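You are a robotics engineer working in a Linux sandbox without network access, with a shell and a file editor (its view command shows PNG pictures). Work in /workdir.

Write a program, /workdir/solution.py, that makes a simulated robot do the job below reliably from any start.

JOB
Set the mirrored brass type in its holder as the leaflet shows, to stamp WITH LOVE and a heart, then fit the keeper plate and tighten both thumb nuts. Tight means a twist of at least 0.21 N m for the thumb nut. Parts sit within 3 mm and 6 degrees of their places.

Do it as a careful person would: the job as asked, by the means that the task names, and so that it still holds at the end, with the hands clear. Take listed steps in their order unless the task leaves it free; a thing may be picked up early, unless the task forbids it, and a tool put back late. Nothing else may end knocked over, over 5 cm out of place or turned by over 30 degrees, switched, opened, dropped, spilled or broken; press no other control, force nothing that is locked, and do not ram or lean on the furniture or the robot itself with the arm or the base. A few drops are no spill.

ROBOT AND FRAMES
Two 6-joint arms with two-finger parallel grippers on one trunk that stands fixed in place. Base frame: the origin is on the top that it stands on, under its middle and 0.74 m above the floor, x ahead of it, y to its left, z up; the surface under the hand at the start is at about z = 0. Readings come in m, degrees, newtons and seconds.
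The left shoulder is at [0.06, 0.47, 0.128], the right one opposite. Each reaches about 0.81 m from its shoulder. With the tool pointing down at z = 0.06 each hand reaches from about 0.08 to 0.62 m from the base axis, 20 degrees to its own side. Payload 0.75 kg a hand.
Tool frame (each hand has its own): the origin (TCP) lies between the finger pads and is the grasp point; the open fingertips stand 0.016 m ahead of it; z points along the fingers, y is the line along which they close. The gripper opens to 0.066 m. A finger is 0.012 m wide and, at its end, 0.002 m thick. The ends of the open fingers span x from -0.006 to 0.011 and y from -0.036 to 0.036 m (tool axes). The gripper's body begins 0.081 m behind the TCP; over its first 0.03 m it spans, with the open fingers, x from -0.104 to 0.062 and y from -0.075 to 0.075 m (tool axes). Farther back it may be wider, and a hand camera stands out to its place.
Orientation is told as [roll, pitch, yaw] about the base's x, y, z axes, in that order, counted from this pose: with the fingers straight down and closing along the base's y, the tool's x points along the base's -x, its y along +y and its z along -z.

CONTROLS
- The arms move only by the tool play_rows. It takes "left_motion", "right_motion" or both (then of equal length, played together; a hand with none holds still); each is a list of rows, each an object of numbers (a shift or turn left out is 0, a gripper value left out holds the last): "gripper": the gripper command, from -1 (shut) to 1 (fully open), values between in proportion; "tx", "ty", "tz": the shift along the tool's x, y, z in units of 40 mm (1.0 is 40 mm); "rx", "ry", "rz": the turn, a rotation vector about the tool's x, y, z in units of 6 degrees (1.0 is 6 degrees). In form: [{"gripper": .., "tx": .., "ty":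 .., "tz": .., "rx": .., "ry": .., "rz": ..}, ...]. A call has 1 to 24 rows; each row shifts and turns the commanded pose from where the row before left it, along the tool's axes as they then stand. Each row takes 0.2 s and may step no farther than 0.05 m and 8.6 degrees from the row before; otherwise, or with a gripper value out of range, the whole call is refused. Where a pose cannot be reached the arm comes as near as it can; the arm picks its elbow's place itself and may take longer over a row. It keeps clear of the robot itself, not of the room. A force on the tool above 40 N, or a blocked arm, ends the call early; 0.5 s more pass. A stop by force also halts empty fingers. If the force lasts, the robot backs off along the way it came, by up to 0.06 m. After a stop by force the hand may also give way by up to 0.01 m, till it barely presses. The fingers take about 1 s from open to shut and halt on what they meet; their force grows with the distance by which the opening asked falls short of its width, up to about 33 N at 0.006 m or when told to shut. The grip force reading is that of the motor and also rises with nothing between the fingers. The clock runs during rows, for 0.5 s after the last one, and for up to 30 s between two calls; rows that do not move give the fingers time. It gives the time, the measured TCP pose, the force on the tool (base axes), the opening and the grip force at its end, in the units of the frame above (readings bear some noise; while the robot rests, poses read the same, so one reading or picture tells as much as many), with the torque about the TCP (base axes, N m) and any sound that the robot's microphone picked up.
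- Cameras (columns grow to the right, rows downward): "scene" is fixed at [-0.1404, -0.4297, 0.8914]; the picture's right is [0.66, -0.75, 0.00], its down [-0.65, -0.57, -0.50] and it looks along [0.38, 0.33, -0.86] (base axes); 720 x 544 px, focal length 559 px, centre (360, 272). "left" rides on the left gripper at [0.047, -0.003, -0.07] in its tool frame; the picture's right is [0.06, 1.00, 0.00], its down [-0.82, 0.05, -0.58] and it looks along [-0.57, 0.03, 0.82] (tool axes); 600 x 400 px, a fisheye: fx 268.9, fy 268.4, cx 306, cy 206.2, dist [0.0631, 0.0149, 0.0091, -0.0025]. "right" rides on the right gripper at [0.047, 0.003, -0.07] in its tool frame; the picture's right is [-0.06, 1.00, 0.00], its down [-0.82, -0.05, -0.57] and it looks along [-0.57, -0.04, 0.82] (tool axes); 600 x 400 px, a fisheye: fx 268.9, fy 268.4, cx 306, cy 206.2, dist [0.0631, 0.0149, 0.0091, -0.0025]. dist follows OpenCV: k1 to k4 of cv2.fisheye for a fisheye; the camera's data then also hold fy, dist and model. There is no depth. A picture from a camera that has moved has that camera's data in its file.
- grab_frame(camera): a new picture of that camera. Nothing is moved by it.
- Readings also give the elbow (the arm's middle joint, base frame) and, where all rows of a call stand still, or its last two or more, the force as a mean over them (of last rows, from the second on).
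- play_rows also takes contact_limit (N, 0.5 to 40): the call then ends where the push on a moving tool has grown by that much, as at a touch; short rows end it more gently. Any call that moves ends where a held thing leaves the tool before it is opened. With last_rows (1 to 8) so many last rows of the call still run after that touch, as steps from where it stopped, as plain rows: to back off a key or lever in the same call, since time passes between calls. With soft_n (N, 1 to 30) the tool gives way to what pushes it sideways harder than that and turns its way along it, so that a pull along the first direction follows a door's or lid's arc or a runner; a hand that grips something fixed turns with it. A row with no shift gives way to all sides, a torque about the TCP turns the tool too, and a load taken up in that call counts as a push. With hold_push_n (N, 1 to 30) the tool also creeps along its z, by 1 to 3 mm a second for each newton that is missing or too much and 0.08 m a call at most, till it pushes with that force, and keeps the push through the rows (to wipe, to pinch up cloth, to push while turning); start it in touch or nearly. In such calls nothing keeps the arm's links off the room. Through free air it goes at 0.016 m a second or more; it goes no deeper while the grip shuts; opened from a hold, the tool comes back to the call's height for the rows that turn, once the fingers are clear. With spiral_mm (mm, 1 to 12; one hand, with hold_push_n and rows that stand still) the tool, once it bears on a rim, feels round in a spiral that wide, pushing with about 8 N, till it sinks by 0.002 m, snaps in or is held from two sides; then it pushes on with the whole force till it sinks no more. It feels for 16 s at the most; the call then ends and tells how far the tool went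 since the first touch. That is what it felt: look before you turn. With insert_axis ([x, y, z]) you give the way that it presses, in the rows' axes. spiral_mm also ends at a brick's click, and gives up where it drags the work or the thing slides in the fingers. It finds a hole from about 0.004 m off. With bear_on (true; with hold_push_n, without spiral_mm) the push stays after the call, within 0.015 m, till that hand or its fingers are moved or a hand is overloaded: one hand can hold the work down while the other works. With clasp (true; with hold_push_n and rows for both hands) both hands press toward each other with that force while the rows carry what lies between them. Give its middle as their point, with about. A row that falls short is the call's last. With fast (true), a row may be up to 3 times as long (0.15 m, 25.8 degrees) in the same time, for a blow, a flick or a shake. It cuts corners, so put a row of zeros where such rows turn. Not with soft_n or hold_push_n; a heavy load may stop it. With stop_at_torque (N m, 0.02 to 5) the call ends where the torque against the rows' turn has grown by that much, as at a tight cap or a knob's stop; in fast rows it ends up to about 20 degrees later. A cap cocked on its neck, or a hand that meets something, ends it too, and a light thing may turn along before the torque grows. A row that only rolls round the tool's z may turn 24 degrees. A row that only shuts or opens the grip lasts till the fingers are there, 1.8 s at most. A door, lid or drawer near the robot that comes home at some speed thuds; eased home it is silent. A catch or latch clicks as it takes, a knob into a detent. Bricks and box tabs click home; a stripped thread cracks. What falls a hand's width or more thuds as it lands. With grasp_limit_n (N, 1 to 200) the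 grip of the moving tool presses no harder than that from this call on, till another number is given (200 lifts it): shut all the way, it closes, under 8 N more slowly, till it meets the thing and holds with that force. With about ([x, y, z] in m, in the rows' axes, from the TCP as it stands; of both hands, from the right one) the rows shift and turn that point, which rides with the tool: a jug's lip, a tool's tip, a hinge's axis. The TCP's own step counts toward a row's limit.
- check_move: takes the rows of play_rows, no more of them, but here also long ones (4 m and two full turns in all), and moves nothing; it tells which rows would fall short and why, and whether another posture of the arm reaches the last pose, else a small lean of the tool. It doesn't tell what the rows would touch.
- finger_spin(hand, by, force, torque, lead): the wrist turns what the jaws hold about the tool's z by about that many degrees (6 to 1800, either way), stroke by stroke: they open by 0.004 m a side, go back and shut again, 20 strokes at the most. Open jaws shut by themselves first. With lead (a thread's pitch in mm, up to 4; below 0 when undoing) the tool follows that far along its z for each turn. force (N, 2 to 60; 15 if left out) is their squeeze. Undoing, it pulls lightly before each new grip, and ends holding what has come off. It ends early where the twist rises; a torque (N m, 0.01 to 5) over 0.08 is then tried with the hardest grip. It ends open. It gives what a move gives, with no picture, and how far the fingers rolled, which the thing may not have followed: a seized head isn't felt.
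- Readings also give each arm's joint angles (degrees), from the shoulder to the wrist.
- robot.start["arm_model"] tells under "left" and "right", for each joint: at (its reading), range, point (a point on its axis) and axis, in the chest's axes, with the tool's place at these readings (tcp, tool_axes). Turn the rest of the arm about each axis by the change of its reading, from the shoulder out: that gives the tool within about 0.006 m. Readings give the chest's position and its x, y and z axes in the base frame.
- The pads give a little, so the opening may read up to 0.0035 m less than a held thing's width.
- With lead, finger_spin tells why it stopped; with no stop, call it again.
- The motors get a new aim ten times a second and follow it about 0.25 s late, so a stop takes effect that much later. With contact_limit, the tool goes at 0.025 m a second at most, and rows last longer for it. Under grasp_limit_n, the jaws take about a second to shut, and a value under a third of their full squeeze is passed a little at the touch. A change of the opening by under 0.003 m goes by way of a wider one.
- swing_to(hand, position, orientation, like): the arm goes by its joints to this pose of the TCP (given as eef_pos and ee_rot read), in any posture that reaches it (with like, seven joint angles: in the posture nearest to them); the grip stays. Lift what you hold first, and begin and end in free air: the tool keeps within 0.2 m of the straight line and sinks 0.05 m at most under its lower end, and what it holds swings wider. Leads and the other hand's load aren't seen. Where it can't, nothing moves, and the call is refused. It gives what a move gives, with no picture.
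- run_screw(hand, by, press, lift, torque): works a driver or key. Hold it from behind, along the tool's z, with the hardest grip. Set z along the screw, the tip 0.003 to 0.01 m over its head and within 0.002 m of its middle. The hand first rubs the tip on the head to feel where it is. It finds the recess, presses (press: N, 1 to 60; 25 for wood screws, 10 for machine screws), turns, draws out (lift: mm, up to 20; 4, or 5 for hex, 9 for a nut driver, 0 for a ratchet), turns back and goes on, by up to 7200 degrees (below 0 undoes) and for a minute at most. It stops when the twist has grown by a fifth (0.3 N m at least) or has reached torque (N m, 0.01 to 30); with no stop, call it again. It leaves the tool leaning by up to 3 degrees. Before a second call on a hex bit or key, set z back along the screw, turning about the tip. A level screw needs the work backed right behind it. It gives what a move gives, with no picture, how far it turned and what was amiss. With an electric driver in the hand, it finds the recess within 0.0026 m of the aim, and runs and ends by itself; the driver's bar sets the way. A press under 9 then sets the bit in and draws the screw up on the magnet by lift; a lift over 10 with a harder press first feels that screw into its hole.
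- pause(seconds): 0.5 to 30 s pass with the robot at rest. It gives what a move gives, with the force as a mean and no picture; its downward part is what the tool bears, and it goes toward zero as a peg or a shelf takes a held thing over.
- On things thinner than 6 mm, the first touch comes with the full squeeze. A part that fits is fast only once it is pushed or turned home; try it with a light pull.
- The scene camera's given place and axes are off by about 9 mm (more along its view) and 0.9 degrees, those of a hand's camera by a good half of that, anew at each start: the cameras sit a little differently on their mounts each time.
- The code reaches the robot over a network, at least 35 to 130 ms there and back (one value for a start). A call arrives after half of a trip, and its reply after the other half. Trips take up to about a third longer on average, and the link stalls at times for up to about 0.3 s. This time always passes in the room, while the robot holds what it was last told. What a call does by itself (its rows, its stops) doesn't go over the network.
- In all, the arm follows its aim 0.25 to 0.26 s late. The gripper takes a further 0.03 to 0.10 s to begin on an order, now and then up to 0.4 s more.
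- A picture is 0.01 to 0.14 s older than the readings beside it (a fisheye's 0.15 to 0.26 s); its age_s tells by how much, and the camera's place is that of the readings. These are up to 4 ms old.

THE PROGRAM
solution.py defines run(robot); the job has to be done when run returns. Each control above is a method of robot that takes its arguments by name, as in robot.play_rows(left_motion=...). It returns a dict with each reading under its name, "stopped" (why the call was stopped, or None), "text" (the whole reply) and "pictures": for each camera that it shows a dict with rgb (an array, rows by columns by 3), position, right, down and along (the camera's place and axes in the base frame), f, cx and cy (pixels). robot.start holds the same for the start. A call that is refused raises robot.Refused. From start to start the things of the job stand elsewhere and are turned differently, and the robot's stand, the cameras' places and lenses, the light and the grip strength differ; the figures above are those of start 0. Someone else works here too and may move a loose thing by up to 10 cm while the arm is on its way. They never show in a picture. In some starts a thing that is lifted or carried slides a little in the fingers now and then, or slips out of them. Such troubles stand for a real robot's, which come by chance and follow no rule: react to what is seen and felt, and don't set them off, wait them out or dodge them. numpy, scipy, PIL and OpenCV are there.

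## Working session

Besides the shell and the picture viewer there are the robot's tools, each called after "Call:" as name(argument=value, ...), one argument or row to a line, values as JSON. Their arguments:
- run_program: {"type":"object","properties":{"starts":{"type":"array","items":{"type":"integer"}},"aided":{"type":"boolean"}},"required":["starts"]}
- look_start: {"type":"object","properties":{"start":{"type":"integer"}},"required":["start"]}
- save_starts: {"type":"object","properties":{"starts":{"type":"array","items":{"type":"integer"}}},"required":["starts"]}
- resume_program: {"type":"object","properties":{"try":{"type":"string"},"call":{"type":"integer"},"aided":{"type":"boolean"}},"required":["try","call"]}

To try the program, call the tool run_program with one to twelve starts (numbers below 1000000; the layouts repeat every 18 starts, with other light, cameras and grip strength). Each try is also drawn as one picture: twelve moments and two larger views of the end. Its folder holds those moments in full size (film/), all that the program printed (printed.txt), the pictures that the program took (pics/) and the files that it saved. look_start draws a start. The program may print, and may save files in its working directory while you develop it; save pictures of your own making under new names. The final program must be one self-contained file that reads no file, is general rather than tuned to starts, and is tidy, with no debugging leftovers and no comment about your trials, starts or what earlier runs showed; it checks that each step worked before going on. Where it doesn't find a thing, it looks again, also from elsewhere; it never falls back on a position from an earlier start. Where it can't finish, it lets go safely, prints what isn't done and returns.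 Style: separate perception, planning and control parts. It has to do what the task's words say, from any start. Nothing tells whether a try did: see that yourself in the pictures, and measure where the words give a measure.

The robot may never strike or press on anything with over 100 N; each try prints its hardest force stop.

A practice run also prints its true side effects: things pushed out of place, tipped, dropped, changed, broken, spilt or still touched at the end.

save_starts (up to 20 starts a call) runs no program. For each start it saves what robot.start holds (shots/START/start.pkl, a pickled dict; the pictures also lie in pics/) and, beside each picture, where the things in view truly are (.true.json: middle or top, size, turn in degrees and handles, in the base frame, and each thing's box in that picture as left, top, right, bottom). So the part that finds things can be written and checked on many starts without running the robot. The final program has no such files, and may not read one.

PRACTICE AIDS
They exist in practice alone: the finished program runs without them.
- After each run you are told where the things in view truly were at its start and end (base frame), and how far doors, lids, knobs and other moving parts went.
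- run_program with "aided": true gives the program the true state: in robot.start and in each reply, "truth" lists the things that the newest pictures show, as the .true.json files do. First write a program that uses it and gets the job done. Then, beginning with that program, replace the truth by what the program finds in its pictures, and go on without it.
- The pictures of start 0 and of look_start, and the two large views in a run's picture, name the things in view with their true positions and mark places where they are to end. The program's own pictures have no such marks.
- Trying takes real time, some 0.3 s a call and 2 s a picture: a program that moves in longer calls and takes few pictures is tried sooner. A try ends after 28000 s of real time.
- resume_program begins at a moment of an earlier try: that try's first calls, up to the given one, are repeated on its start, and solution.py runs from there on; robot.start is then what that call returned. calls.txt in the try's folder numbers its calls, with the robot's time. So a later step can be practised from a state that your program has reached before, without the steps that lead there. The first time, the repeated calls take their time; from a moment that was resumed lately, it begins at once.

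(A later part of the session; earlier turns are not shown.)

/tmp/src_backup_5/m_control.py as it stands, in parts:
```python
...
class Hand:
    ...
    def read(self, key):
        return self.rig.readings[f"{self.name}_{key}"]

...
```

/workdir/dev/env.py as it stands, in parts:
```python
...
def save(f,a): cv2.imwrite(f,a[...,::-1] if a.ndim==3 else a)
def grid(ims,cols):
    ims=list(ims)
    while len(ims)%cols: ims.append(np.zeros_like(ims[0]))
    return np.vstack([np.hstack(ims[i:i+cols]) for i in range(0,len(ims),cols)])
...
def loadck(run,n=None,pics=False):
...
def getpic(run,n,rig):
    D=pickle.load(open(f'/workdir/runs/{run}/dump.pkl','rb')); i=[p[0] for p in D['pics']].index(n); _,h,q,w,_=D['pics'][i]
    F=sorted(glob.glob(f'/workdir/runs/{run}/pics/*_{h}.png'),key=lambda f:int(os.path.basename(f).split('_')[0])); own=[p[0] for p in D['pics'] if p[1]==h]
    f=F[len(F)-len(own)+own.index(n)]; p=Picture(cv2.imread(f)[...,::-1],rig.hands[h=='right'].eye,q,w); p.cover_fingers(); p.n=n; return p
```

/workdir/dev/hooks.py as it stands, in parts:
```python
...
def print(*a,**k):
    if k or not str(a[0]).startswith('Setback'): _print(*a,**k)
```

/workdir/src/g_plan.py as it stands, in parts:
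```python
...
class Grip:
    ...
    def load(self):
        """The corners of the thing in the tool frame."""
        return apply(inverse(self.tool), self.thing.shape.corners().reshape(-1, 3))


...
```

Call:
run_program(
  starts=[90,91,92,93,94,95,97,98,102,104,105,107],
)

```text
start 90: the program ran to its end; ended at 815 s after 475 calls; force stops 0; side effects: none; picture: runs/034_start90/film.png
truly, at the start (base frame, m): steel type holder middle [0.237, -0.061, 0.027], turned -104.0 degrees; letter w type block middle [0.203, 0.108, 0.025], turned 180.0 degrees; letter i type block middle [0.437, -0.322, 0.025], turned -43.0 degrees; letter t type block middle [0.157, -0.349, 0.017], turned 71.0 degrees; letter h type block middle [0.152, -0.262, 0.017], turned -146.0 degrees; blank type block middle [0.34, 0.264, 0.021], turned 135.0 degrees; letter l type block middle [0.428, -0.071, 0.025], turned -99.0 degrees; letter o type block middle [0.387, 0.039, 0.025], turned 15.0 degrees; letter v type block middle [0.416, -0.291, 0.025], turned -92.0 degrees; letter e type block middle [0.236, -0.262, 0.025], turned -105.0 degrees; heart type block middle [0.19, 0.315, 0.017], turned 110.0 degrees; black keeper plate middle [0.34, -0.04, 0.023], turned -90.0 degrees; thumb nut middle [0.4, 0.244, 0.015], turned 180.0 degrees; thumb nut middle [0.398, -0.253, 0.015], turned -21.0 degrees; type board middle [0.32, -0.04, 0.01], turned -90.0 degrees; letter n type block middle [0.295, 0.16, 0.025], turned -90.0 degrees
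truly, at the end (base frame, m): steel type holder middle [0.237, -0.061, 0.027], turned -104.0 degrees; letter w type block middle [0.222, -0.124, 0.039], turned -104.0 degrees; letter i type block middle [0.225, -0.11, 0.039], turned 76.0 degrees; letter t type block middle [0.228, -0.097, 0.039], turned -104.0 degrees; letter h type block middle [0.232, -0.083, 0.039], turned -104.0 degrees; blank type block middle [0.235, -0.069, 0.035], turned -104.0 degrees; letter l type block middle [0.238, -0.056, 0.039], turned -104.0 degrees; letter o type block middle [0.242, -0.04, 0.039], turned -104.0 degrees; letter v type block middle [0.246, -0.026, 0.039], turned -104.0 degrees; letter e type block middle [0.249, -0.012, 0.039], turned -104.0 degrees; heart type block middle [0.252, 0.001, 0.039], turned -104.0 degrees; black keeper plate middle [0.238, -0.063, 0.032], turned -104.0 degrees; thumb nut middle [0.263, 0.048, 0.041], turned 127.0 degrees; thumb nut middle [0.21, -0.17, 0.041], turned -22.0 degrees; letter a type block middle [0.24, 0.19, 0.025], turned -90.0 degrees; letter n type block middle [0.295, 0.16, 0.025], turned -90.0 degrees
END []

start 91: the program ran to its end; ended at 877 s after 481 calls; force stops 0; side effects: none; picture: runs/034_start91/film.png
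truly, at the start (base frame, m): steel type holder middle [0.152, -0.018, 0.024], turned 72.0 degrees; letter w type block middle [0.166, 0.195, 0.017], turned 163.0 degrees; letter i type block middle [0.294, -0.067, 0.025], turned 29.0 degrees; letter t type block middle [0.245, -0.347, 0.017], turned 135.0 degrees; letter h type block middle [0.292, -0.001, 0.025], turned 149.0 degrees; blank type block middle [0.405, 0.094, 0.021], turned -153.0 degrees; letter l type block middle [0.32, -0.236, 0.025], turned -4.0 degrees; letter o type block middle [0.239, 0.368, 0.017], turned 124.0 degrees; letter v type block middle [0.173, -0.344, 0.017], turned -11.0 degrees; letter e type block middle [0.255, 0.003, 0.025], turned -83.0 degrees; heart type block middle [0.267, 0.314, 0.025], turned 78.0 degrees; black keeper plate middle [0.34, 0.01, 0.023], turned -90.0 degrees; thumb nut middle [0.45, 0.015, 0.009], turned 94.0 degrees; thumb nut middle [0.255, 0.098, 0.015], turned 25.0 degrees; type board middle [0.32, 0.01, 0.01], turned -90.0 degrees; letter n type block middle [0.295, 0.21, 0.025], turned -90.0 degrees
truly, at the end (base frame, m): steel type holder middle [0.15, -0.017, 0.024], turned 72.0 degrees; letter w type block middle [0.129, -0.078, 0.034], turned -108.0 degrees; letter i type block middle [0.134, -0.065, 0.034], turned 72.0 degrees; letter t type block middle [0.138, -0.051, 0.035], turned -108.0 degrees; letter h type block middle [0.142, -0.037, 0.035], turned 72.0 degrees; blank type block middle [0.147, -0.024, 0.031], turned 72.0 degrees; letter l type block middle [0.151, -0.01, 0.035], turned -108.0 degrees; letter o type block middle [0.155, 0.003, 0.036], turned 72.0 degrees; letter v type block middle [0.159, 0.016, 0.036],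 turned -108.0 degrees; letter e type block middle [0.164, 0.03, 0.036], turned -108.0 degrees; heart type block middle [0.168, 0.044, 0.037], turned -108.0 degrees; black keeper plate middle [0.148, -0.016, 0.029], turned -108.0 degrees; thumb nut middle [0.183, 0.089, 0.04], turned 22.0 degrees; thumb nut middle [0.115, -0.124, 0.036], turned 132.0 degrees; letter a type block middle [0.24, 0.24, 0.025], turned -90.0 degrees; letter n type block middle [0.295, 0.21, 0.025], turned -90.0 degrees
END []

start 92: the program ran to its end; ended at 896 s after 520 calls; force stops 0; side effects: none; picture: runs/034_start92/film.png
truly, at the start (base frame, m): steel type holder middle [0.204, 0.052, 0.027], turned -90.0 degrees; letter w type block middle [0.094, 0.346, 0.017], turned -170.0 degrees; letter i type block middle [0.123, -0.264, 0.007], turned -173.0 degrees; letter t type block middle [0.368, -0.129, 0.025], turned -109.0 degrees; letter h type block middle [0.129, 0.05, 0.007], turned 26.0 degrees; blank type block middle [0.262, 0.345, 0.021], turned 152.0 degrees; letter l type block middle [0.143, -0.195, 0.017], turned -97.0 degrees; letter o type block middle [0.117, 0.108, 0.017], turned 36.0 degrees; letter v type block middle [0.248, -0.28, 0.007], turned -69.0 degrees; letter e type block middle [0.203, -0.248, 0.025], turned -134.0 degrees; heart type block middle [0.154, 0.229, 0.025], turned 0.0 degrees; black keeper plate middle [0.292, 0.052, 0.023], turned -90.0 degrees; thumb nut middle [0.329, 0.358, 0.015], turned -118.0 degrees; thumb nut middle [0.384, -0.054, 0.015], turned -55.0 degrees; letter s type block middle [0.301, 0.252, 0.025], turned -90.0 degrees; type board middle [0.272, 0.052, 0.01], turned -90.0 degrees
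truly, at the end (base frame, m): steel type holder middle [0.204, 0.052, 0.027], turned -90.0 degrees; letter w type block middle [0.204, -0.013, 0.039], turned -90.0 degrees; letter i type block middle [0.204, 0.001, 0.039], turned -90.0 degrees; letter t type block middle [0.204, 0.015, 0.039], turned -90.0 degrees; letter h type block middle [0.204, 0.029, 0.039], turned 90.0 degrees; blank type block middle [0.204, 0.044, 0.035], turned 90.0 degrees; letter l type block middle [0.203, 0.059, 0.039], turned -90.0 degrees; letter o type block middle [0.203, 0.073, 0.039], turned 90.0 degrees; letter v type block middle [0.203, 0.087, 0.039], turned -90.0 degrees; letter e type block middle [0.203, 0.101, 0.039], turned -90.0 degrees; heart type block middle [0.203, 0.116, 0.039], turned -90.0 degrees; black keeper plate middle [0.204, 0.052, 0.032], turned -90.0 degrees; thumb nut middle [0.204, 0.164, 0.041], turned 156.0 degrees; thumb nut middle [0.204, -0.06, 0.041], turned -57.0 degrees; letter a type block middle [0.191, 0.282, 0.025], turned -90.0 degrees; letter n type block middle [0.246, 0.252, 0.025], turned -90.0 degrees
END []

start 93: the program ran to its end; ended at 986 s after 550 calls; force stops 0; side effects: none; picture: runs/034_start93/film.png
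truly, at the start (base frame, m): steel type holder middle [0.202, 0.01, 0.027], turned -90.0 degrees; letter w type block middle [0.351, -0.019, 0.025], turned 17.0 degrees; letter i type block middle [0.114, -0.021, 0.017], turned 14.0 degrees; letter t type block middle [0.377, -0.2, 0.025], turned 20.0 degrees; letter h type block middle [0.317, -0.191, 0.025], turned 115.0 degrees; blank type block middle [0.093, 0.198, 0.013], turned 97.0 degrees; letter l type block middle [0.289, -0.34, 0.007], turned 116.0 degrees; letter o type block middle [0.392, 0.351, 0.017], turned 115.0 degrees; letter v type block middle [0.377, -0.253, 0.025], turned -66.0 degrees; letter e type block middle [0.347, -0.088, 0.025], turned 140.0 degrees; heart type block middle [0.112, 0.276, 0.007], turned -155.0 degrees; black keeper plate middle [0.29, 0.01, 0.023], turned -90.0 degrees; thumb nut middle [0.397, 0.052, 0.011], turned 172.0 degrees; thumb nut middle [0.369, 0.135, 0.015], turned -73.0 degrees; type board middle [0.27, 0.01, 0.01], turned -90.0 degrees; letter s type block middle [0.3, 0.21, 0.025], turned -90.0 degrees
truly, at the end (base frame, m): steel type holder middle [0.202, 0.01, 0.027], turned -90.0 degrees; letter w type block middle [0.202, -0.055, 0.039], turned -90.0 degrees; letter i type block middle [0.202, -0.041, 0.039], turned 91.0 degrees; letter t type block middle [0.202, -0.027, 0.039], turned -89.0 degrees; letter h type block middle [0.202, -0.013, 0.039], turned 91.0 degrees; blank type block middle [0.202, 0.001, 0.035], turned 91.0 degrees; letter l type block middle [0.202, 0.015, 0.039], turned -90.0 degrees; letter o type block middle [0.202, 0.029, 0.039], turned 90.0 degrees; letter v type block middle [0.202, 0.046, 0.039], turned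 -89.0 degrees; letter e type block middle [0.202, 0.06, 0.039], turned -89.0 degrees; heart type block middle [0.202, 0.074, 0.039], turned -90.0 degrees; black keeper plate middle [0.201, 0.009, 0.032], turned -90.0 degrees; thumb nut middle [0.202, 0.122, 0.041], turned 133.0 degrees; thumb nut middle [0.202, -0.102, 0.041], turned 31.0 degrees; letter a type block middle [0.19, 0.24, 0.025], turned -90.0 degrees; letter n type block middle [0.245, 0.21, 0.025], turned -90.0 degrees
END []

start 94: the program ran to its end; ended at 816 s after 477 calls; force stops 0; side effects: none; picture: runs/034_start94/film.png
truly, at the start (base frame, m): steel type holder middle [0.145, -0.019, 0.026], turned 82.0 degrees; letter w type block middle [0.23, 0.092, 0.025], turned -115.0 degrees; letter i type block middle [0.118, -0.31, 0.007], turned -166.0 degrees; letter t type block middle [0.312, -0.151, 0.025], turned -36.0 degrees; letter h type block middle [0.363, -0.24, 0.025], turned 142.0 degrees; blank type block middle [0.337, -0.017, 0.021], turned 137.0 degrees; letter l type block middle [0.241, -0.14, 0.025], turned 69.0 degrees; letter o type block middle [0.065, 0.324, 0.017], turned 6.0 degrees; letter v type block middle [0.244, -0.097, 0.025], turned -8.0 degrees; letter e type block middle [0.384, -0.289, 0.025], turned -39.0 degrees; heart type block middle [0.089, 0.247, 0.017], turned -98.0 degrees; black keeper plate middle [0.29, 0.01, 0.023], turned -90.0 degrees; thumb nut middle [0.058, 0.122, 0.007], turned -6.0 degrees; thumb nut middle [0.2, 0.156, 0.015], turned -145.0 degrees; type board middle [0.27, 0.01, 0.01], turned -90.0 degrees; type leaflet middle [0.528, -0.016, 0.133], turned -87.0 degrees
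truly, at the end (base frame, m): steel type holder middle [0.141, -0.018, 0.026], turned 83.0 degrees; letter w type block middle [0.131, -0.083, 0.036], turned -97.0 degrees; letter i type block middle [0.133, -0.069, 0.036], turned -97.0 degrees; letter t type block middle [0.134, -0.055, 0.036], turned -97.0 degrees; letter h type block middle [0.136, -0.041, 0.037], turned -97.0 degrees; blank type block middle [0.138, -0.027, 0.033], turned 83.0 degrees; letter l type block middle [0.139, -0.012, 0.037], turned -97.0 degrees; letter o type block middle [0.141, 0.002, 0.038], turned -97.0 degrees; letter v type block middle [0.143, 0.017, 0.038], turned -97.0 degrees; letter e type block middle [0.144, 0.031, 0.038], turned -97.0 degrees; heart type block middle [0.146, 0.046, 0.038], turned -97.0 degrees; black keeper plate middle [0.14, -0.018, 0.031], turned -97.0 degrees; thumb nut middle [0.152, 0.093, 0.042], turned -38.0 degrees; thumb nut middle [0.126, -0.129, 0.038], turned -62.0 degrees; letter a type block middle [0.191, 0.24, 0.025], turned -90.0 degrees; letter n type block middle [0.246, 0.21, 0.025], turned -90.0 degrees
END []

start 95: the program ran to its end; ended at 1004 s after 572 calls; force stops 0; side effects: none; picture: runs/034_start95/film.png
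truly, at the start (base frame, m): steel type holder middle [0.252, 0.06, 0.027], turned -90.0 degrees; letter w type block middle [0.16, 0.3, 0.009], turned -90.0 degrees; letter i type block middle [0.154, -0.039, 0.017], turned 106.0 degrees; letter t type block middle [0.439, 0.108, 0.025], turned -42.0 degrees; letter h type block middle [0.431, -0.236, 0.025], turned 86.0 degrees; blank type block middle [0.111, 0.302, 0.013], turned 138.0 degrees; letter l type block middle [0.227, -0.335, 0.017], turned 128.0 degrees; letter o type block middle [0.262, 0.404, 0.007], turned 43.0 degrees; letter v type block middle [0.268, -0.259, 0.017], turned 90.0 degrees; letter e type block middle [0.405, -0.132, 0.025], turned 114.0 degrees; heart type block middle [0.141, 0.229, 0.017], turned -3.0 degrees; black keeper plate middle [0.34, 0.06, 0.023], turned -90.0 degrees; thumb nut middle [0.191, 0.185, 0.01], turned 164.0 degrees; thumb nut middle [0.393, 0.004, 0.015], turned -17.0 degrees; type board middle [0.32, 0.06, 0.01], turned -90.0 degrees; letter s type block middle [0.35, 0.26, 0.025], turned -90.0 degrees
truly, at the end (base frame, m): steel type holder middle [0.252, 0.06, 0.027], turned -90.0 degrees; letter w type block middle [0.251, -0.004, 0.039], turned -90.0 degrees; letter i type block middle [0.252, 0.01, 0.039], turned 90.0 degrees; letter t type block middle [0.252, 0.024, 0.039], turned -90.0 degrees; letter h type block middle [0.252, 0.038, 0.039], turned 90.0 degrees; blank type block middle [0.252, 0.052, 0.035], turned 90.0 degrees; letter l type block middle [0.252, 0.066, 0.039], turned -90.0 degrees; letter o type block middle [0.252, 0.08, 0.039], turned -89.0 degrees; letter v type block middle [0.252, 0.095, 0.039], turned -91.0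 degrees; letter e type block middle [0.251, 0.109, 0.039], turned -91.0 degrees; heart type block middle [0.252, 0.125, 0.039], turned -89.0 degrees; black keeper plate middle [0.252, 0.062, 0.032], turned -90.0 degrees; thumb nut middle [0.252, 0.172, 0.041], turned -64.0 degrees; thumb nut middle [0.251, -0.052, 0.041], turned -180.0 degrees; letter a type block middle [0.24, 0.29, 0.025], turned -90.0 degrees; letter n type block middle [0.295, 0.26, 0.025], turned -90.0 degrees
END []

start 97: the program ran to its end; ended at 820 s after 485 calls; force stops 0; side effects: none; picture: runs/034_start97/film.png
truly, at the start (base frame, m): steel type holder middle [0.252, 0.06, 0.027], turned -90.0 degrees; letter w type block middle [0.434, 0.112, 0.025], turned -28.0 degrees; letter i type block middle [0.08, -0.07, 0.017], turned -120.0 degrees; letter t type block middle [0.303, -0.288, 0.017], turned -97.0 degrees; letter h type block middle [0.388, -0.288, 0.009], turned 8.0 degrees; blank type block middle [0.224, 0.395, 0.013], turned -35.0 degrees; letter l type block middle [0.247, -0.28, 0.017], turned 21.0 degrees; letter o type block middle [0.288, 0.405, 0.017], turned 58.0 degrees; letter v type block middle [0.334, -0.22, 0.025], turned -70.0 degrees; letter e type block middle [0.4, -0.137, 0.025], turned 164.0 degrees; heart type block middle [0.117, 0.262, 0.017], turned -54.0 degrees; black keeper plate middle [0.34, 0.06, 0.023], turned -90.0 degrees; thumb nut middle [0.4, -0.004, 0.015], turned 124.0 degrees; thumb nut middle [0.157, -0.269, 0.007], turned 8.0 degrees; type board middle [0.32, 0.06, 0.01], turned -90.0 degrees; letter n type block middle [0.295, 0.26, 0.025], turned -90.0 degrees
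truly, at the end (base frame, m): steel type holder middle [0.252, 0.06, 0.027], turned -90.0 degrees; letter w type block middle [0.251, -0.004, 0.039], turned -90.0 degrees; letter i type block middle [0.252, 0.01, 0.039], turned -90.0 degrees; letter t type block middle [0.252, 0.024, 0.039], turned -90.0 degrees; letter h type block middle [0.252, 0.038, 0.039], turned 91.0 degrees; blank type block middle [0.252, 0.053, 0.035], turned -90.0 degrees; letter l type block middle [0.252, 0.067, 0.039], turned -90.0 degrees; letter o type block middle [0.252, 0.081, 0.039], turned -90.0 degrees; letter v type block middle [0.252, 0.095, 0.039], turned -90.0 degrees; letter e type block middle [0.252, 0.11, 0.039], turned -90.0 degrees; heart type block middle [0.252, 0.125, 0.039], turned -90.0 degrees; black keeper plate middle [0.252, 0.059, 0.032], turned -90.0 degrees; thumb nut middle [0.252, 0.172, 0.041], turned 62.0 degrees; thumb nut middle [0.251, -0.052, 0.041], turned -14.0 degrees; letter a type block middle [0.24, 0.29, 0.025], turned -90.0 degrees; letter n type block middle [0.295, 0.26, 0.025], turned -90.0 degrees
END []

start 98: the program ran to its end; ended at 878 s after 529 calls; force stops 0; side effects: none; picture: runs/034_start98/film.png
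truly, at the start (base frame, m): steel type holder middle [0.252, 0.06, 0.027], turned -90.0 degrees; letter w type block middle [0.419, 0.278, 0.025], turned 28.0 degrees; letter i type block middle [0.419, -0.246, 0.025], turned 57.0 degrees; letter t type block middle [0.284, -0.134, 0.025], turned -26.0 degrees; letter h type block middle [0.25, -0.228, 0.025], turned 98.0 degrees; blank type block middle [0.144, 0.14, 0.013], turned 158.0 degrees; letter l type block middle [0.396, 0.081, 0.025], turned -132.0 degrees; letter o type block middle [0.432, 0.093, 0.025], turned -162.0 degrees; letter v type block middle [0.345, -0.248, 0.025], turned 144.0 degrees; letter e type block middle [0.151, 0.023, 0.017], turned 32.0 degrees; heart type block middle [0.377, 0.288, 0.025], turned -98.0 degrees; black keeper plate middle [0.34, 0.06, 0.023], turned -90.0 degrees; thumb nut middle [0.431, 0.03, 0.015], turned -44.0 degrees; thumb nut middle [0.445, -0.116, 0.012], turned -63.0 degrees; letter n type block middle [0.295, 0.26, 0.025], turned -90.0 degrees; letter s type block middle [0.35, 0.26, 0.025], turned -90.0 degrees
truly, at the end (base frame, m): steel type holder middle [0.252, 0.06, 0.027], turned -90.0 degrees; letter w type block middle [0.252, -0.004, 0.039], turned -90.0 degrees; letter i type block middle [0.251, 0.01, 0.039], turned 90.0 degrees; letter t type block middle [0.251, 0.025, 0.039], turned -90.0 degrees; letter h type block middle [0.251, 0.039, 0.039], turned 90.0 degrees; blank type block middle [0.251, 0.054, 0.035], turned 90.0 degrees; letter l type block middle [0.251, 0.068, 0.039], turned -90.0 degrees; letter o type block middle [0.251, 0.082, 0.039], turned 90.0 degrees; letter v type block middle [0.251, 0.096, 0.039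], turned -90.0 degrees; letter e type block middle [0.251, 0.11, 0.039], turned -90.0 degrees; heart type block middle [0.251, 0.124, 0.039], turned -90.0 degrees; black keeper plate middle [0.251, 0.062, 0.032], turned -90.0 degrees; thumb nut middle [0.252, 0.172, 0.041], turned 120.0 degrees; thumb nut middle [0.252, -0.052, 0.041], turned -75.0 degrees; letter a type block middle [0.24, 0.29, 0.025], turned -90.0 degrees; letter n type block middle [0.295, 0.26, 0.025], turned -90.0 degrees
END []

start 102: the program ran to its end; ended at 795 s after 486 calls; force stops 0; side effects: none; picture: runs/034_start102/film.png
truly, at the start (base frame, m): steel type holder middle [0.252, -0.04, 0.027], turned -90.0 degrees; letter w type block middle [0.381, 0.246, 0.025], turned 77.0 degrees; letter i type block middle [0.423, -0.271, 0.025], turned 161.0 degrees; letter t type block middle [0.401, 0.02, 0.025], turned -108.0 degrees; letter h type block middle [0.282, -0.381, 0.017], turned 71.0 degrees; blank type block middle [0.345, 0.316, 0.013], turned 92.0 degrees; letter l type block middle [0.172, -0.224, 0.007], turned -46.0 degrees; letter o type block middle [0.435, -0.036, 0.025], turned 117.0 degrees; letter v type block middle [0.154, -0.085, 0.017], turned -176.0 degrees; letter e type block middle [0.413, -0.12, 0.025], turned -34.0 degrees; heart type block middle [0.465, 0.115, 0.017], turned -162.0 degrees; black keeper plate middle [0.34, -0.04, 0.023], turned -90.0 degrees; thumb nut middle [0.118, 0.261, 0.007], turned 111.0 degrees; thumb nut middle [0.293, -0.214, 0.015], turned -87.0 degrees; letter s type block middle [0.35, 0.16, 0.025], turned -90.0 degrees; letter n type block middle [0.295, 0.16, 0.025], turned -90.0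 degrees
truly, at the end (base frame, m): steel type holder middle [0.252, -0.04, 0.027], turned -90.0 degrees; letter w type block middle [0.252, -0.105, 0.039], turned -90.0 degrees; letter i type block middle [0.252, -0.089, 0.039], turned -90.0 degrees; letter t type block middle [0.176, -0.031, 0.017], turned -90.0 degrees; letter h type block middle [0.282, -0.381, 0.017], turned 71.0 degrees; blank type block middle [0.345, 0.316, 0.013], turned 92.0 degrees; letter l type block middle [0.177, -0.148, 0.017], turned -29.0 degrees; letter o type block middle [0.435, -0.036, 0.025], turned 117.0 degrees; letter v type block middle [0.154, -0.085, 0.017], turned -176.0 degrees; letter e type block middle [0.413, -0.12, 0.025], turned -34.0 degrees; heart type block middle [0.465, 0.115, 0.017], turned -162.0 degrees; black keeper plate middle [0.34, -0.04, 0.023], turned -90.0 degrees; thumb nut middle [0.118, 0.261, 0.007], turned 111.0 degrees; thumb nut middle [0.293, -0.214, 0.015], turned -87.0 degrees; letter a type block middle [0.24, 0.19, 0.025], turned -90.0 degrees; letter n type block middle [0.295, 0.16, 0.025], turned -90.0 degrees
END ['set T', 'set H', 'set blank', 'set L', 'set O', 'set V', 'set E', 'set heart', 'fit the keeper', 'tighten a nut', 'tighten a nut']

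start 104: the program ran to its end; ended at 860 s after 486 calls; force stops 0; side effects: none; picture: runs/034_start104/film.png
truly, at the start (base frame, m): steel type holder middle [0.191, -0.04, 0.026], turned -51.0 degrees; letter w type block middle [0.308, 0.171, 0.025], turned 107.0 degrees; letter i type block middle [0.386, -0.032, 0.025], turned 41.0 degrees; letter t type block middle [0.17, -0.256, 0.017], turned -79.0 degrees; letter h type block middle [0.325, -0.174, 0.025], turned -108.0 degrees; blank type block middle [0.435, 0.284, 0.021], turned 38.0 degrees; letter l type block middle [0.435, -0.189, 0.025], turned -46.0 degrees; letter o type block middle [0.233, 0.121, 0.025], turned 28.0 degrees; letter v type block middle [0.153, -0.292, 0.017], turned 108.0 degrees; letter e type block middle [0.185, -0.347, 0.017], turned 27.0 degrees; heart type block middle [0.277, 0.311, 0.025], turned -28.0 degrees; black keeper plate middle [0.34, 0.01, 0.023], turned -90.0 degrees; thumb nut middle [0.445, -0.021, 0.012], turned 25.0 degrees; thumb nut middle [0.263, -0.335, 0.007], turned 141.0 degrees; letter s type block middle [0.35, 0.21, 0.025], turned -90.0 degrees; letter a type block middle [0.24, 0.24, 0.025], turned -90.0 degrees
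truly, at the end (base frame, m): steel type holder middle [0.188, -0.041, 0.026], turned -53.0 degrees; letter w type block middle [0.224, -0.09, 0.04], turned -53.0 degrees; letter i type block middle [0.215, -0.079, 0.04], turned 127.0 degrees; letter t type block middle [0.206, -0.068, 0.039], turned -53.0 degrees; letter h type block middle [0.198, -0.057, 0.039], turned -53.0 degrees; blank type block middle [0.19, -0.045, 0.034], turned -53.0 degrees; letter l type block middle [0.181, -0.034, 0.037], turned -53.0 degrees; letter o type block middle [0.172, -0.023, 0.037], turned -53.0 degrees; letter v type block middle [0.164, -0.012, 0.036], turned -53.0 degrees; letter e type block middle [0.156, -0.001, 0.036], turned -53.0 degrees; heart type block middle [0.147, 0.01, 0.035], turned -53.0 degrees; black keeper plate middle [0.186, -0.04, 0.032], turned -52.0 degrees; thumb nut middle [0.255, -0.13, 0.045], turned 102.0 degrees; thumb nut middle [0.119, 0.048, 0.036], turned -172.0 degrees; letter a type block middle [0.24, 0.24, 0.025], turned -90.0 degrees; letter n type block middle [0.295, 0.21, 0.025], turned -90.0 degrees
END []

start 105: the program ran to its end; ended at 890 s after 533 calls; force stops 0; side effects: none; picture: runs/034_start105/film.png
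truly, at the start (base frame, m): steel type holder middle [0.162, -0.099, 0.019], turned 88.0 degrees; letter w type block middle [0.234, 0.233, 0.025], turned -115.0 degrees; letter i type block middle [0.27, -0.093, 0.025], turned -63.0 degrees; letter t type block middle [0.465, -0.175, 0.007], turned -174.0 degrees; letter h type block middle [0.347, -0.329, 0.015], turned 13.0 degrees; blank type block middle [0.47, 0.056, 0.007], turned 31.0 degrees; letter l type block middle [0.426, -0.122, 0.025], turned 134.0 degrees; letter o type block middle [0.467, -0.02, 0.007], turned 139.0 degrees; letter v type block middle [0.258, -0.134, 0.025], turned 30.0 degrees; letter e type block middle [0.396, -0.002, 0.025], turned -154.0 degrees; heart type block middle [0.334, 0.312, 0.017], turned -167.0 degrees; black keeper plate middle [0.343, -0.039, 0.023], turned -90.0 degrees; thumb nut middle [0.417, 0.197, 0.015], turned -171.0 degrees; thumb nut middle [0.255, -0.031, 0.015], turned -134.0 degrees; letter s type block middle [0.352, 0.161, 0.025], turned -89.0 degrees; letter n type block middle [0.297, 0.16, 0.025], turned -89.0 degrees
truly, at the end (base frame, m): steel type holder middle [0.162, -0.099, 0.019], turned 88.0 degrees; letter w type block middle [0.159, -0.164, 0.031], turned -92.0 degrees; letter i type block middle [0.16, -0.15, 0.031], turned -92.0 degrees; letter t type block middle [0.16, -0.136, 0.031], turned -92.0 degrees; letter h type block middle [0.161, -0.122, 0.031], turned 88.0 degrees; blank type block middle [0.162, -0.108, 0.027], turned -92.0 degrees; letter l type block middle [0.162, -0.093, 0.031], turned -92.0 degrees; letter o type block middle [0.162, -0.078, 0.031], turned 88.0 degrees; letter v type block middle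 [0.163, -0.064, 0.031], turned -92.0 degrees; letter e type block middle [0.163, -0.05, 0.031], turned -92.0 degrees; heart type block middle [0.164, -0.035, 0.031], turned -92.0 degrees; black keeper plate middle [0.161, -0.099, 0.024], turned -92.0 degrees; thumb nut middle [0.165, 0.013, 0.033], turned 107.0 degrees; thumb nut middle [0.158, -0.211, 0.033], turned -166.0 degrees; letter a type block middle [0.241, 0.19, 0.025], turned -89.0 degrees; letter n type block middle [0.297, 0.16, 0.025], turned -89.0 degrees
END []

start 107: the program ran to its end; ended at 883 s after 535 calls; force stops 0; side effects: none; picture: runs/034_start107/film.png
truly, at the start (base frame, m): steel type holder middle [0.132, 0.026, 0.025], turned -71.0 degrees; letter w type block middle [0.121, 0.343, 0.017], turned 14.0 degrees; letter i type block middle [0.307, -0.294, 0.017], turned -17.0 degrees; letter t type block middle [0.165, -0.176, 0.025], turned 41.0 degrees; letter h type block middle [0.249, -0.203, 0.025], turned -42.0 degrees; blank type block middle [0.341, 0.269, 0.021], turned 33.0 degrees; letter l type block middle [0.218, -0.244, 0.025], turned 45.0 degrees; letter o type block middle [0.362, 0.144, 0.025], turned -145.0 degrees; letter v type block middle [0.277, -0.249, 0.025], turned 95.0 degrees; letter e type block middle [0.116, -0.176, 0.017], turned -57.0 degrees; heart type block middle [0.075, 0.338, 0.017], turned 179.0 degrees; black keeper plate middle [0.29, 0.06, 0.023], turned -90.0 degrees; thumb nut middle [0.345, 0.377, 0.011], turned 110.0 degrees; thumb nut middle [0.346, -0.003, 0.015], turned 12.0 degrees; type board middle [0.27, 0.06, 0.01], turned -90.0 degrees; type leaflet middle [0.547, 0.056, 0.133], turned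 -92.0 degrees
truly, at the end (base frame, m): steel type holder middle [0.131, 0.026, 0.025], turned -71.0 degrees; letter w type block middle [0.15, -0.036, 0.039], turned -71.0 degrees; letter i type block middle [0.145, -0.023, 0.038], turned 109.0 degrees; letter t type block middle [0.141, -0.009, 0.038], turned -71.0 degrees; letter h type block middle [0.136, 0.004, 0.038], turned -71.0 degrees; blank type block middle [0.132, 0.017, 0.033], turned -71.0 degrees; letter l type block middle [0.127, 0.031, 0.037], turned -71.0 degrees; letter o type block middle [0.122, 0.045, 0.036], turned 109.0 degrees; letter v type block middle [0.118, 0.058, 0.036], turned -71.0 degrees; letter e type block middle [0.113, 0.072, 0.035], turned -71.0 degrees; heart type block middle [0.108, 0.086, 0.035], turned -71.0 degrees; black keeper plate middle [0.13, 0.024, 0.031], turned -71.0 degrees; thumb nut middle [0.093, 0.132, 0.036], turned -56.0 degrees; thumb nut middle [0.165, -0.08, 0.043], turned -27.0 degrees; letter a type block middle [0.19, 0.29, 0.025], turned -90.0 degrees; letter n type block middle [0.245, 0.26, 0.025], turned -90.0 degrees
END []
```

```bash
cd /workdir; cat dev/lg.sh; grep -n "SETBACK\|POPPED\|ADOPTED\|END\|world\|stock\|survey" runs/034_start102/log.txt | cut -c1-230 | head -70
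```

```text
#!/bin/sh
# lg.sh run pattern [from] [to]: compact log lines
sed -e 's/ cpu=[0-9]*//' -e "s/finger_spin {'hand': '\(.\)[a-z]*', 'by': \([-0-9]*\)[.0-9]*, 'torque': \([.0-9]*\), [^}]*}/SPIN \1 \2 \3/" -e 's/ *fingers rolled//' -e 's/ \/ stopped.*//' -e 's/\([0-9]\.[0-9][0-9]\)[0-9]*/\1/g' -e 's/  */ /g' /workdir/runs/$1/log.txt | awk -v a=${3:-0} -v b=${4:-99999} '{n=substr($1,2)+0} n>=a&&n<=b' | grep -E "$2" | cut -c1-${W:-200}
5:[47 t=68 cpu=20] world [('W', [386, 244, 23], 0), (None, [176, -226, 7], 90), ('I', [425, -273, 23], 0), ('I', [404, 18, 23], 0), ('blank', [350, 314, 13], 0), ('S', [355, 158, 23], 0), ('O', [438, -39, 23], 0), ('E', [416, -122
51:[127 t=225 cpu=25] SETBACK the block in the hand is another, or turned another way, than it seemed
71:[221 t=387 cpu=33] survey [('blank', [350, 314, 13], 0), ('S', [354, 158, 23], 0), ('O', [439, -39, 23], 0), ('E', [416, -122, 23], 0), ('heart', [469, 113, 15], 0), ('H', [284, -382, 15], 0), ('N', [300, 158, 23], 0), ('V', [1
74:[273 t=465 cpu=36] survey [('blank', [350, 314, 13], 0), ('S', [354, 158, 23], 0), ('O', [439, -39, 23], 0), ('E', [415, -122, 24], 0), ('heart', [469, 112, 15], 0), ('H', [284, -383, 15], 0), ('N', [300, 158, 23], 0), ('V', [1
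77:[325 t=543 cpu=40] survey [('blank', [350, 314, 13], 0), ('S', [354, 158, 23], 0), ('O', [439, -39, 23], 0), ('E', [416, -121, 24], 0), ('heart', [470, 112, 15], 0), ('H', [284, -383, 15], 0), ('N', [300, 158, 23], 0), ('V', [1
80:[377 t=623 cpu=44] survey [('blank', [350, 314, 13], 0), ('S', [355, 158, 23], 0), ('O', [439, -39, 23], 0), ('E', [416, -121, 24], 0), ('heart', [470, 113, 15], 0), ('H', [284, -383, 15], 0), ('N', [300, 158, 23], 0), ('V', [1
83:[429 t=702 cpu=47] survey [('blank', [350, 314, 13], 0), ('S', [355, 157, 23], 0), ('O', [439, -38, 23], 0), ('E', [416, -122, 24], 0), ('heart', [469, 112, 15], 0), ('H', [284, -382, 15], 0), ('N', [300, 157, 23], 0), ('V', [1
86:[481 t=780 cpu=52] survey [('blank', [350, 314, 13], 0), ('S', [354, 158, 23], 0), ('O', [438, -39, 23], 0), ('E', [415, -122, 24], 0), ('heart', [469, 113, 15], 0), ('H', [284, -382, 15], 0), ('N', [299, 158, 23], 0), ('V', [1
87:[486 t=794 cpu=52] END ['set T', 'set H', 'set blank', 'set L', 'set O', 'set V', 'set E', 'set heart', 'fit the keeper', 'tighten a nut', 'tighten a nut']
```

```bash
cd /workdir; W=700 dev/lg.sh 034_start102 . 40 230 | grep -v steer | head -70; ls runs/034_start102/pics | sed -n 20,45p | tr '\n' ' '
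```

```text
[47 t=68] bar 0.9 0.81
[47 t=68] bar 0.73 0.86
[47 t=68] seed [ 297. -215. 21.] 0.92 1.44 [ 296.02 -215.56 14.48] 0
[47 t=68] seed [123. 259.01 15. ] 0.9 1.24 [123.15 260.53 6.48] 0
[47 t=68] world [('W', [386, 244, 23], 0), (None, [176, -226, 7], 90), ('I', [425, -273, 23], 0), ('I', [404, 18, 23], 0), ('blank', [350, 314, 13], 0), ('S', [355, 158, 23], 0), ('O', [438, -39, 23], 0), ('E', [416, -122, 23], 0), ('heart', [468, 113, 15], 0), ('H', [284, -383, 15], 0), ('N', [300, 158, 23], 0), ('V', [158, -85, 15], 0), ('A', [245, 188, 23], 0), ('nut', [296, -216, 14], 0), ('nut', [123, 261, 6], 0)]
[47 t=68] approach W False [385.55 243.86 23.4 ]
[51 t=93] pick W left ease 1.00 open 30 lean 0 err [ 0.51 -0.64 -1.65 0.01 -0.16 0.15]
[52 t=94] width -0.9 23.5
[55 t=100] held True [ 0.51 0.18 1.77 0.89 -1.42 0.28]
[58 t=105] put W [180. -30. 0.] [-0.86 -1.81 1.59 -0.22 0.12 -0.15]
[60 t=109] approach W True [180. -30. 15.35]
[65 t=120] pick W right ease 1.00 open 32 lean 0 err [-0.69 -0.08 -1.51 0.01 0.01 -0.29]
[66 t=121] width -1.0 24.2
[69 t=125] held True [ 0.8 -0.05 -0.44 0.1 -0.19 -0.1 ]
[69 t=125] holder [-0.2 0.57 0.07 0. -0.03 -0.07] 0.85
[69 t=125] in hand W 0.58 1.0
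[76 t=135] holder [-0.11 0.16 -0.09 0.02 -0.02 -0.2 ] 0.79
[76 t=135] row [] W:[-0.46 0.61]0
[76 t=135] approach I False [404.47 18.21 23.43]
[83 t=148] read closely T
[83 t=148] approach I False [ 425.36 -273.38 23.38]
[88 t=158] pick I right ease 1.00 open 32 lean 0 err [ 0.06 0.05 -0.68 -0.15 0.01 0.03]
[89 t=160] width -0.7 24.1
[92 t=165] held True [-0.53 0. 0.22 -0.01 -0.12 0.52]
[92 t=165] holder [-0.11 0.35 0.01 -0.04 -0.02 -0.11] 0.81
[92 t=165] in hand I 0.75 -1.0
[102 t=180] holder [ 0.03 0.39 -0.15 -0.03 -0.02 -0.15] 0.79
[102 t=180] row [] W:[-0.4 -0.53]-0 I:[0.25 0.87]0
[102 t=180] approach T True [404.92 17.99 23.43]
[108 t=192] pick T left ease 1.00 open 30 lean 10 err [-0.91 1.67 -1.97 -0.02 -0.16 -0.17]
[110 t=194] width -0.8 23.7
[113 t=199] held True [-0.57 0.23 1.61 0.7 -0.07 0.08]
[116 t=204] put T [180. -30. 0.] [-0.56 -1.85 1.53 -0.46 -0.1 -0.61]
[118 t=208] approach T True [180. -30. 15.35]
[123 t=219] pick T right ease 1.00 open 32 lean 0 err [-1.88 1.01 -1.06 -0.29 0.12 -0.37]
[124 t=221] width -0.9 23.8
[127 t=225] held True [-1.88 0.07 0.92 0.23 6.5 -0.07]
[127 t=225] holder [-0.01 0.33 0.08 -0.01 -0.01 -0.07] 0.74
[127 t=225] in hand L 0.51 -1.0
[127 t=225] SETBACK the block in the hand is another, or turned another way, than it seemed
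[129 t=227] held True [-0.38 -0.05 0.38 -0.13 -0.23 -0.49]
[131 t=231] put L [179.37 -30.54 0.01] [ 0.1 -0.01 -0.34 0.15 0.07 -0.22]
[133 t=235] approach None False [ 176.35 -225.91 6.95]
[137 t=242] pick None right ease 1.00 open 32 lean 40 err [ 0.24 -1.16 -0.75 -0.05 0.15 -0.03]
[138 t=243] width -0.8 24.0
[141 t=250] held True [-0.93 -0.28 0.51 -1.33 -0.76 0.42]
[143 t=254] put None [ 180. -150. 0.] [ 1.1 0.05 0.99 0.03 -0.31 0.1 ]
[145 t=257] approach None False [ 180. -150. 15.35]
[147 t=261] approach A False [244.65 188.34 23.39]
[150 t=269] approach V False [157.87 -85.47 15.49]
[154 t=276] approach N False [299.52 158.48 23.39]
[157 t=284] approach H False [ 284.46 -382.58 15.36]
[160 t=290] approach heart False [467.81 112.57 15.41]
[163 t=296] approach E False [ 415.95 -121.92 23.41]
[166 t=304] approach O False [437.66 -38.88 23.4 ]
[168 t=307] approach S False [354.51 158.26 23.4 ]
[171 t=314] approach blank False [350.02 314.15 12.85]
[221 t=387] bar 0.77 0.81
[221 t=387] bar 0.75 0.85
[221 t=387] survey [('blank', [350, 314, 13], 0), ('S', [354, 158, 23], 0), ('O', [439, -39, 23], 0), ('E', [416, -122, 23], 0), ('heart', [469, 113, 15], 0), ('H', [284, -382, 15], 0), ('N', [300, 158, 23], 0), ('V', [158, -86, 16], 0), ('A', [245, 188, 23], 0), ('nut', [296, -216, 15], 0), ('nut', [123, 261, 7], 0), ('L', [180, -32, 15], 0), ('L', [181, -150, 15], 0)]
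018_left.png 021_left.json 021_left.png 023_left.json 023_left.png 026_left.json 026_left.png 028_left.json 028_left.png 032_right.json 032_right.png 034_right.json 034_right.png 037_right.json 037_right.png 039_right.json 039_right.png 041_right.json 041_right.png 044_right.json 044_right.png 046_right.json 046_right.png 049_right.json 049_right.png 051_right.json 
```

```bash
cd /workdir; cat dev/env.py; cat dev/h1.py; ls runs/034_start102/pics | grep png | sed -n 22,40p | tr '\n' ' '
```

```text
import os; os.environ['OPENBLAS_NUM_THREADS']='1'
import glob,pickle,json,sys,time,os
for _f in sorted(glob.glob('/workdir/src/[a-y]_*.py')): exec(compile(open(_f).read(),_f,'exec'))
np.set_printoptions(linewidth=220,precision=2,suppress=True,sign=" ",floatmode="fixed")
def rd(r,h): a=np.array(r[h+'_ee_rot'])*DEG; return tool_pose(r[h+'_eef_pos'],a[2],a[1],a[0])
def save(f,a): cv2.imwrite(f,a[...,::-1] if a.ndim==3 else a)
def grid(ims,cols):
    ims=list(ims)
    while len(ims)%cols: ims.append(np.zeros_like(ims[0]))
    return np.vstack([np.hstack(ims[i:i+cols]) for i in range(0,len(ims),cols)])
def dots(a,uv,sc=1,col=(255,0,0),r=1):
    for u in np.reshape(uv,(-1,2)): cv2.circle(a,tuple(np.round(((u+.5)*sc-.5)*8).astype(int)),int(8*r),col,-1,cv2.LINE_AA,3)
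def short(n): return n.replace('letter ','').replace(' type block','').replace('steel type ','').replace('black ','').replace('thumb ','').replace(' plate','')
def truth(s):
    d={}
    for f in glob.glob(f'/workdir/shots/{s%18}/pics/*.true.json'):
        for t in json.load(open(f))['things']:
            k=short(t['name']); d[k+str(t['centre'][1]) if k in('nut','type') or k[:4]=='type' else k]=t
    if 'keeper' in d:
        kx,ky,_=d['keeper']['centre']
        for k,(x,y) in dict(s=(.01,.2),n=(-.045,.2),a=(-.1,.23)).items(): d.setdefault(k,dict(centre=[kx+x,ky+y,.025],yaw=-90,tilt=0,foot_top_z=[.008,.042]))
    return d
def load5(s):
    log=pickle.load(open(f'/workdir/runs/005_start{s}/log.pkl','rb')); st=log[0][2]; last=st
    eyes={h:Eye(Linkage(st,h),st['pictures'][h],rd(st,h)) for h in('left','right')}; P={h:[] for h in eyes}
    for name,kw,r in log[1:]:
        if name=='grab_frame':
            h=kw['camera']; P[h].append(Picture(r['pictures'][h]['rgb'],eyes[h],eyes[h].linkage.solve(rd(last,h)),last[h+'_gripper_width']))
        elif 'left_eef_pos' in r: last=r
    return eyes,P
def loadrun(run,cal=True,tags=None):
    "dump, eyes, pictures of a run"
    D=pickle.load(open(f'/workdir/runs/{run}/dump.pkl','rb')); st=D['start']
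    eyes={h:Eye(Linkage(st,h),st['pictures'][h],rd(st,h)) for h in('left','right')}
    if cal:
        for h,e in eyes.items(): e.set(D['eyes'][h][0]); e.mount=D['eyes'][h][1]
    P=[]; F={h:sorted(glob.glob(f'/workdir/runs/{run}/pics/*_{h}.png'),key=lambda f:int(os.path.basename(f).split('_')[0]))[1:] for h in eyes}
    for n,h,q,w,tag in D['pics']:
        f=F[h].pop(0)
        if tags is not None and not tags(tag): continue
        p=Picture(cv2.imread(f)[...,::-1],eyes[h],q,w); p.n,p.hand,p.tag,p.file=n,h,tag,f; p.cover_fingers(); P.append(p)
    return D,eyes,P
SURV=['007_start2','007_start9','008_start1','008_start15','008_start16','008_start6','006_start4']+[f'005_start{s}' for s in(3,5,7,8,10,11)]
def loadsurvey(run):
    "calibrated survey (cached): eyes, pictures, poses, W, truth"
    s=int(run.split('start')[1]); f=f'/tmp/sv_{run}.pkl'
    if run[:3]=='005': eyes,P=load5(s); P=P['left']+P['right']
    else: D,eyes,P=loadrun(run,False,lambda t:t in('survey',None))
    if os.path.exists(f):
        ps,E,C=pickle.load(open(f,'rb'))
        for h,e in eyes.items(): e.set(E[h][0]); e.mount,e.balance=E[h][1:]
        for p,c in zip(P,C): p.camera=c; p.cover_fingers()
    else:
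        ps=calibrate(list(eyes.values()),P); pickle.dump((ps,{h:(e.values,e.mount,e.balance) for h,e in eyes.items()},[p.camera for p in P]),open(f,'wb'))
    T=truth(s); kc=np.array(T['keeper']['centre']); W=pose(rot_z(heading(ps['board'][:3,0])*(s!=15))); W[:2,3]=(ps['keeper'][:3,3]-W[:3,:3]@kc)[:2]
    return eyes,P,ps,W,T
def groundof(ps): return lambda p: np.where((np.abs(apply(inverse(ps['board']),p)[...,:2])<BOARD[1,:2]).all(-1),8*MM,0.)
def wire(a,p,shape,where,sc=1,o=(0,0),col=(255,0,0)):
    _,px,_,outer=shape.outline(p,where,False); dots(a,px[outer]-o,sc,col,.8); dots(a,px[~outer]-o,sc,(0,255,255),.6)
_h=open('/workdir/dev/hooks.py').read(); exec(_h[_h.index('def _restore'):_h.index('def _begin')])
def log(*a): print(*a)
def loadck(run,n=None,pics=False):
    "rig, world (at the last checkpoint <= n), pictures"
    D=pickle.load(open(f'/workdir/runs/{run}/dump.pkl','rb')); CK=pickle.load(open(f'/workdir/runs/{run}/ck.pkl','rb'))
    class R: start=D['start']
    rig=Rig(R); w=_restore(CK[max([k for k in CK if n is None or k<=n] or [min(CK)])],rig.hands)
    if (rig.hands[0].eye.balance==1).all():
        P=[getpic(run,p[0],rig) for p in D['pics'][:22]]
        for h in rig.hands: h.eye.fit_balance([p for p in P if p.eye is h.eye])
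    return rig,w
def getpic(run,n,rig):
    D=pickle.load(open(f'/workdir/runs/{run}/dump.pkl','rb')); i=[p[0] for p in D['pics']].index(n); _,h,q,w,_=D['pics'][i]
    F=sorted(glob.glob(f'/workdir/runs/{run}/pics/*_{h}.png'),key=lambda f:int(os.path.basename(f).split('_')[0])); own=[p[0] for p in D['pics'] if p[1]==h]
    f=F[len(F)-len(own)+own.index(n)]; p=Picture(cv2.imread(f)[...,::-1],rig.hands[h=='right'].eye,q,w); p.cover_fingers(); p.n=n; return p
exec(open('/workdir/dev/env.py').read())
ims=[]
for a in sys.argv[1:]:
    run,n=a.split(':'); n=int(n); D=pickle.load(open(f'/workdir/runs/{run}/dump.pkl','rb'))
    class R: start=D['start']
    rig=Rig(R); p=getpic(run,n,rig); im=p.rgb.copy()
    cv2.putText(im,a,(3,15),0,.5,(255,255,255)); ims.append(im)
save('/tmp/m.png',grid(ims,2))
049_right.png 051_right.png 054_right.png 056_right.png 061_left.png 068_left.png 079_right.png 086_right.png 094_right.png 098_left.png 100_left.png 103_left.png 106_right.png 113_right.png 125_right.png 130_left.png 138_left.png 147_right.png 154_right.png 
```

```bash
cd /workdir; python3 - <<'E'
exec(open('/workdir/dev/env.py').read())
D=pickle.load(open('runs/034_start102/dump.pkl','rb')); print([(p[0],p[1][0]) for p in D['pics']][22:50])
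E
python3 dev/h1.py 034_start102:121 034_start102:127 034_start102:129 034_start102:107 2>&1 | tail -2
```

```text
[(49, 'l'), (55, 'l'), (63, 'r'), (69, 'r'), (76, 'r'), (79, 'l'), (81, 'l'), (83, 'l'), (86, 'r'), (92, 'r'), (102, 'r'), (106, 'l'), (113, 'l'), (121, 'r'), (127, 'r'), (129, 'r'), (135, 'r'), (141, 'r'), (147, 'r'), (150, 'l'), (154, 'r'), (157, 'l'), (160, 'r'), (163, 'l'), (166, 'r'), (168, 'r'), (171, 'l'), (173, 'l')]
  File "<string>", line 72, in getpic
ValueError: 107 is not in list
```

```bash
cd /workdir; python3 - <<'E'
exec(open('/workdir/dev/env.py').read())
run='034_start102'; rig,w=loadck(run,118); ims=[]
for n in 106,113,121,127,129,92:
    p=getpic(run,n,rig); im=cv2.resize(p.rgb[130:330,210:410],None,fx=2.5,fy=2.5,interpolation=cv2.INTER_CUBIC); cv2.putText(im,str(n),(3,15),0,.5,(255,255,255)); ims.append(im)
save('/tmp/m.png',grid(ims,3))
E
```

```text
(no output)
```

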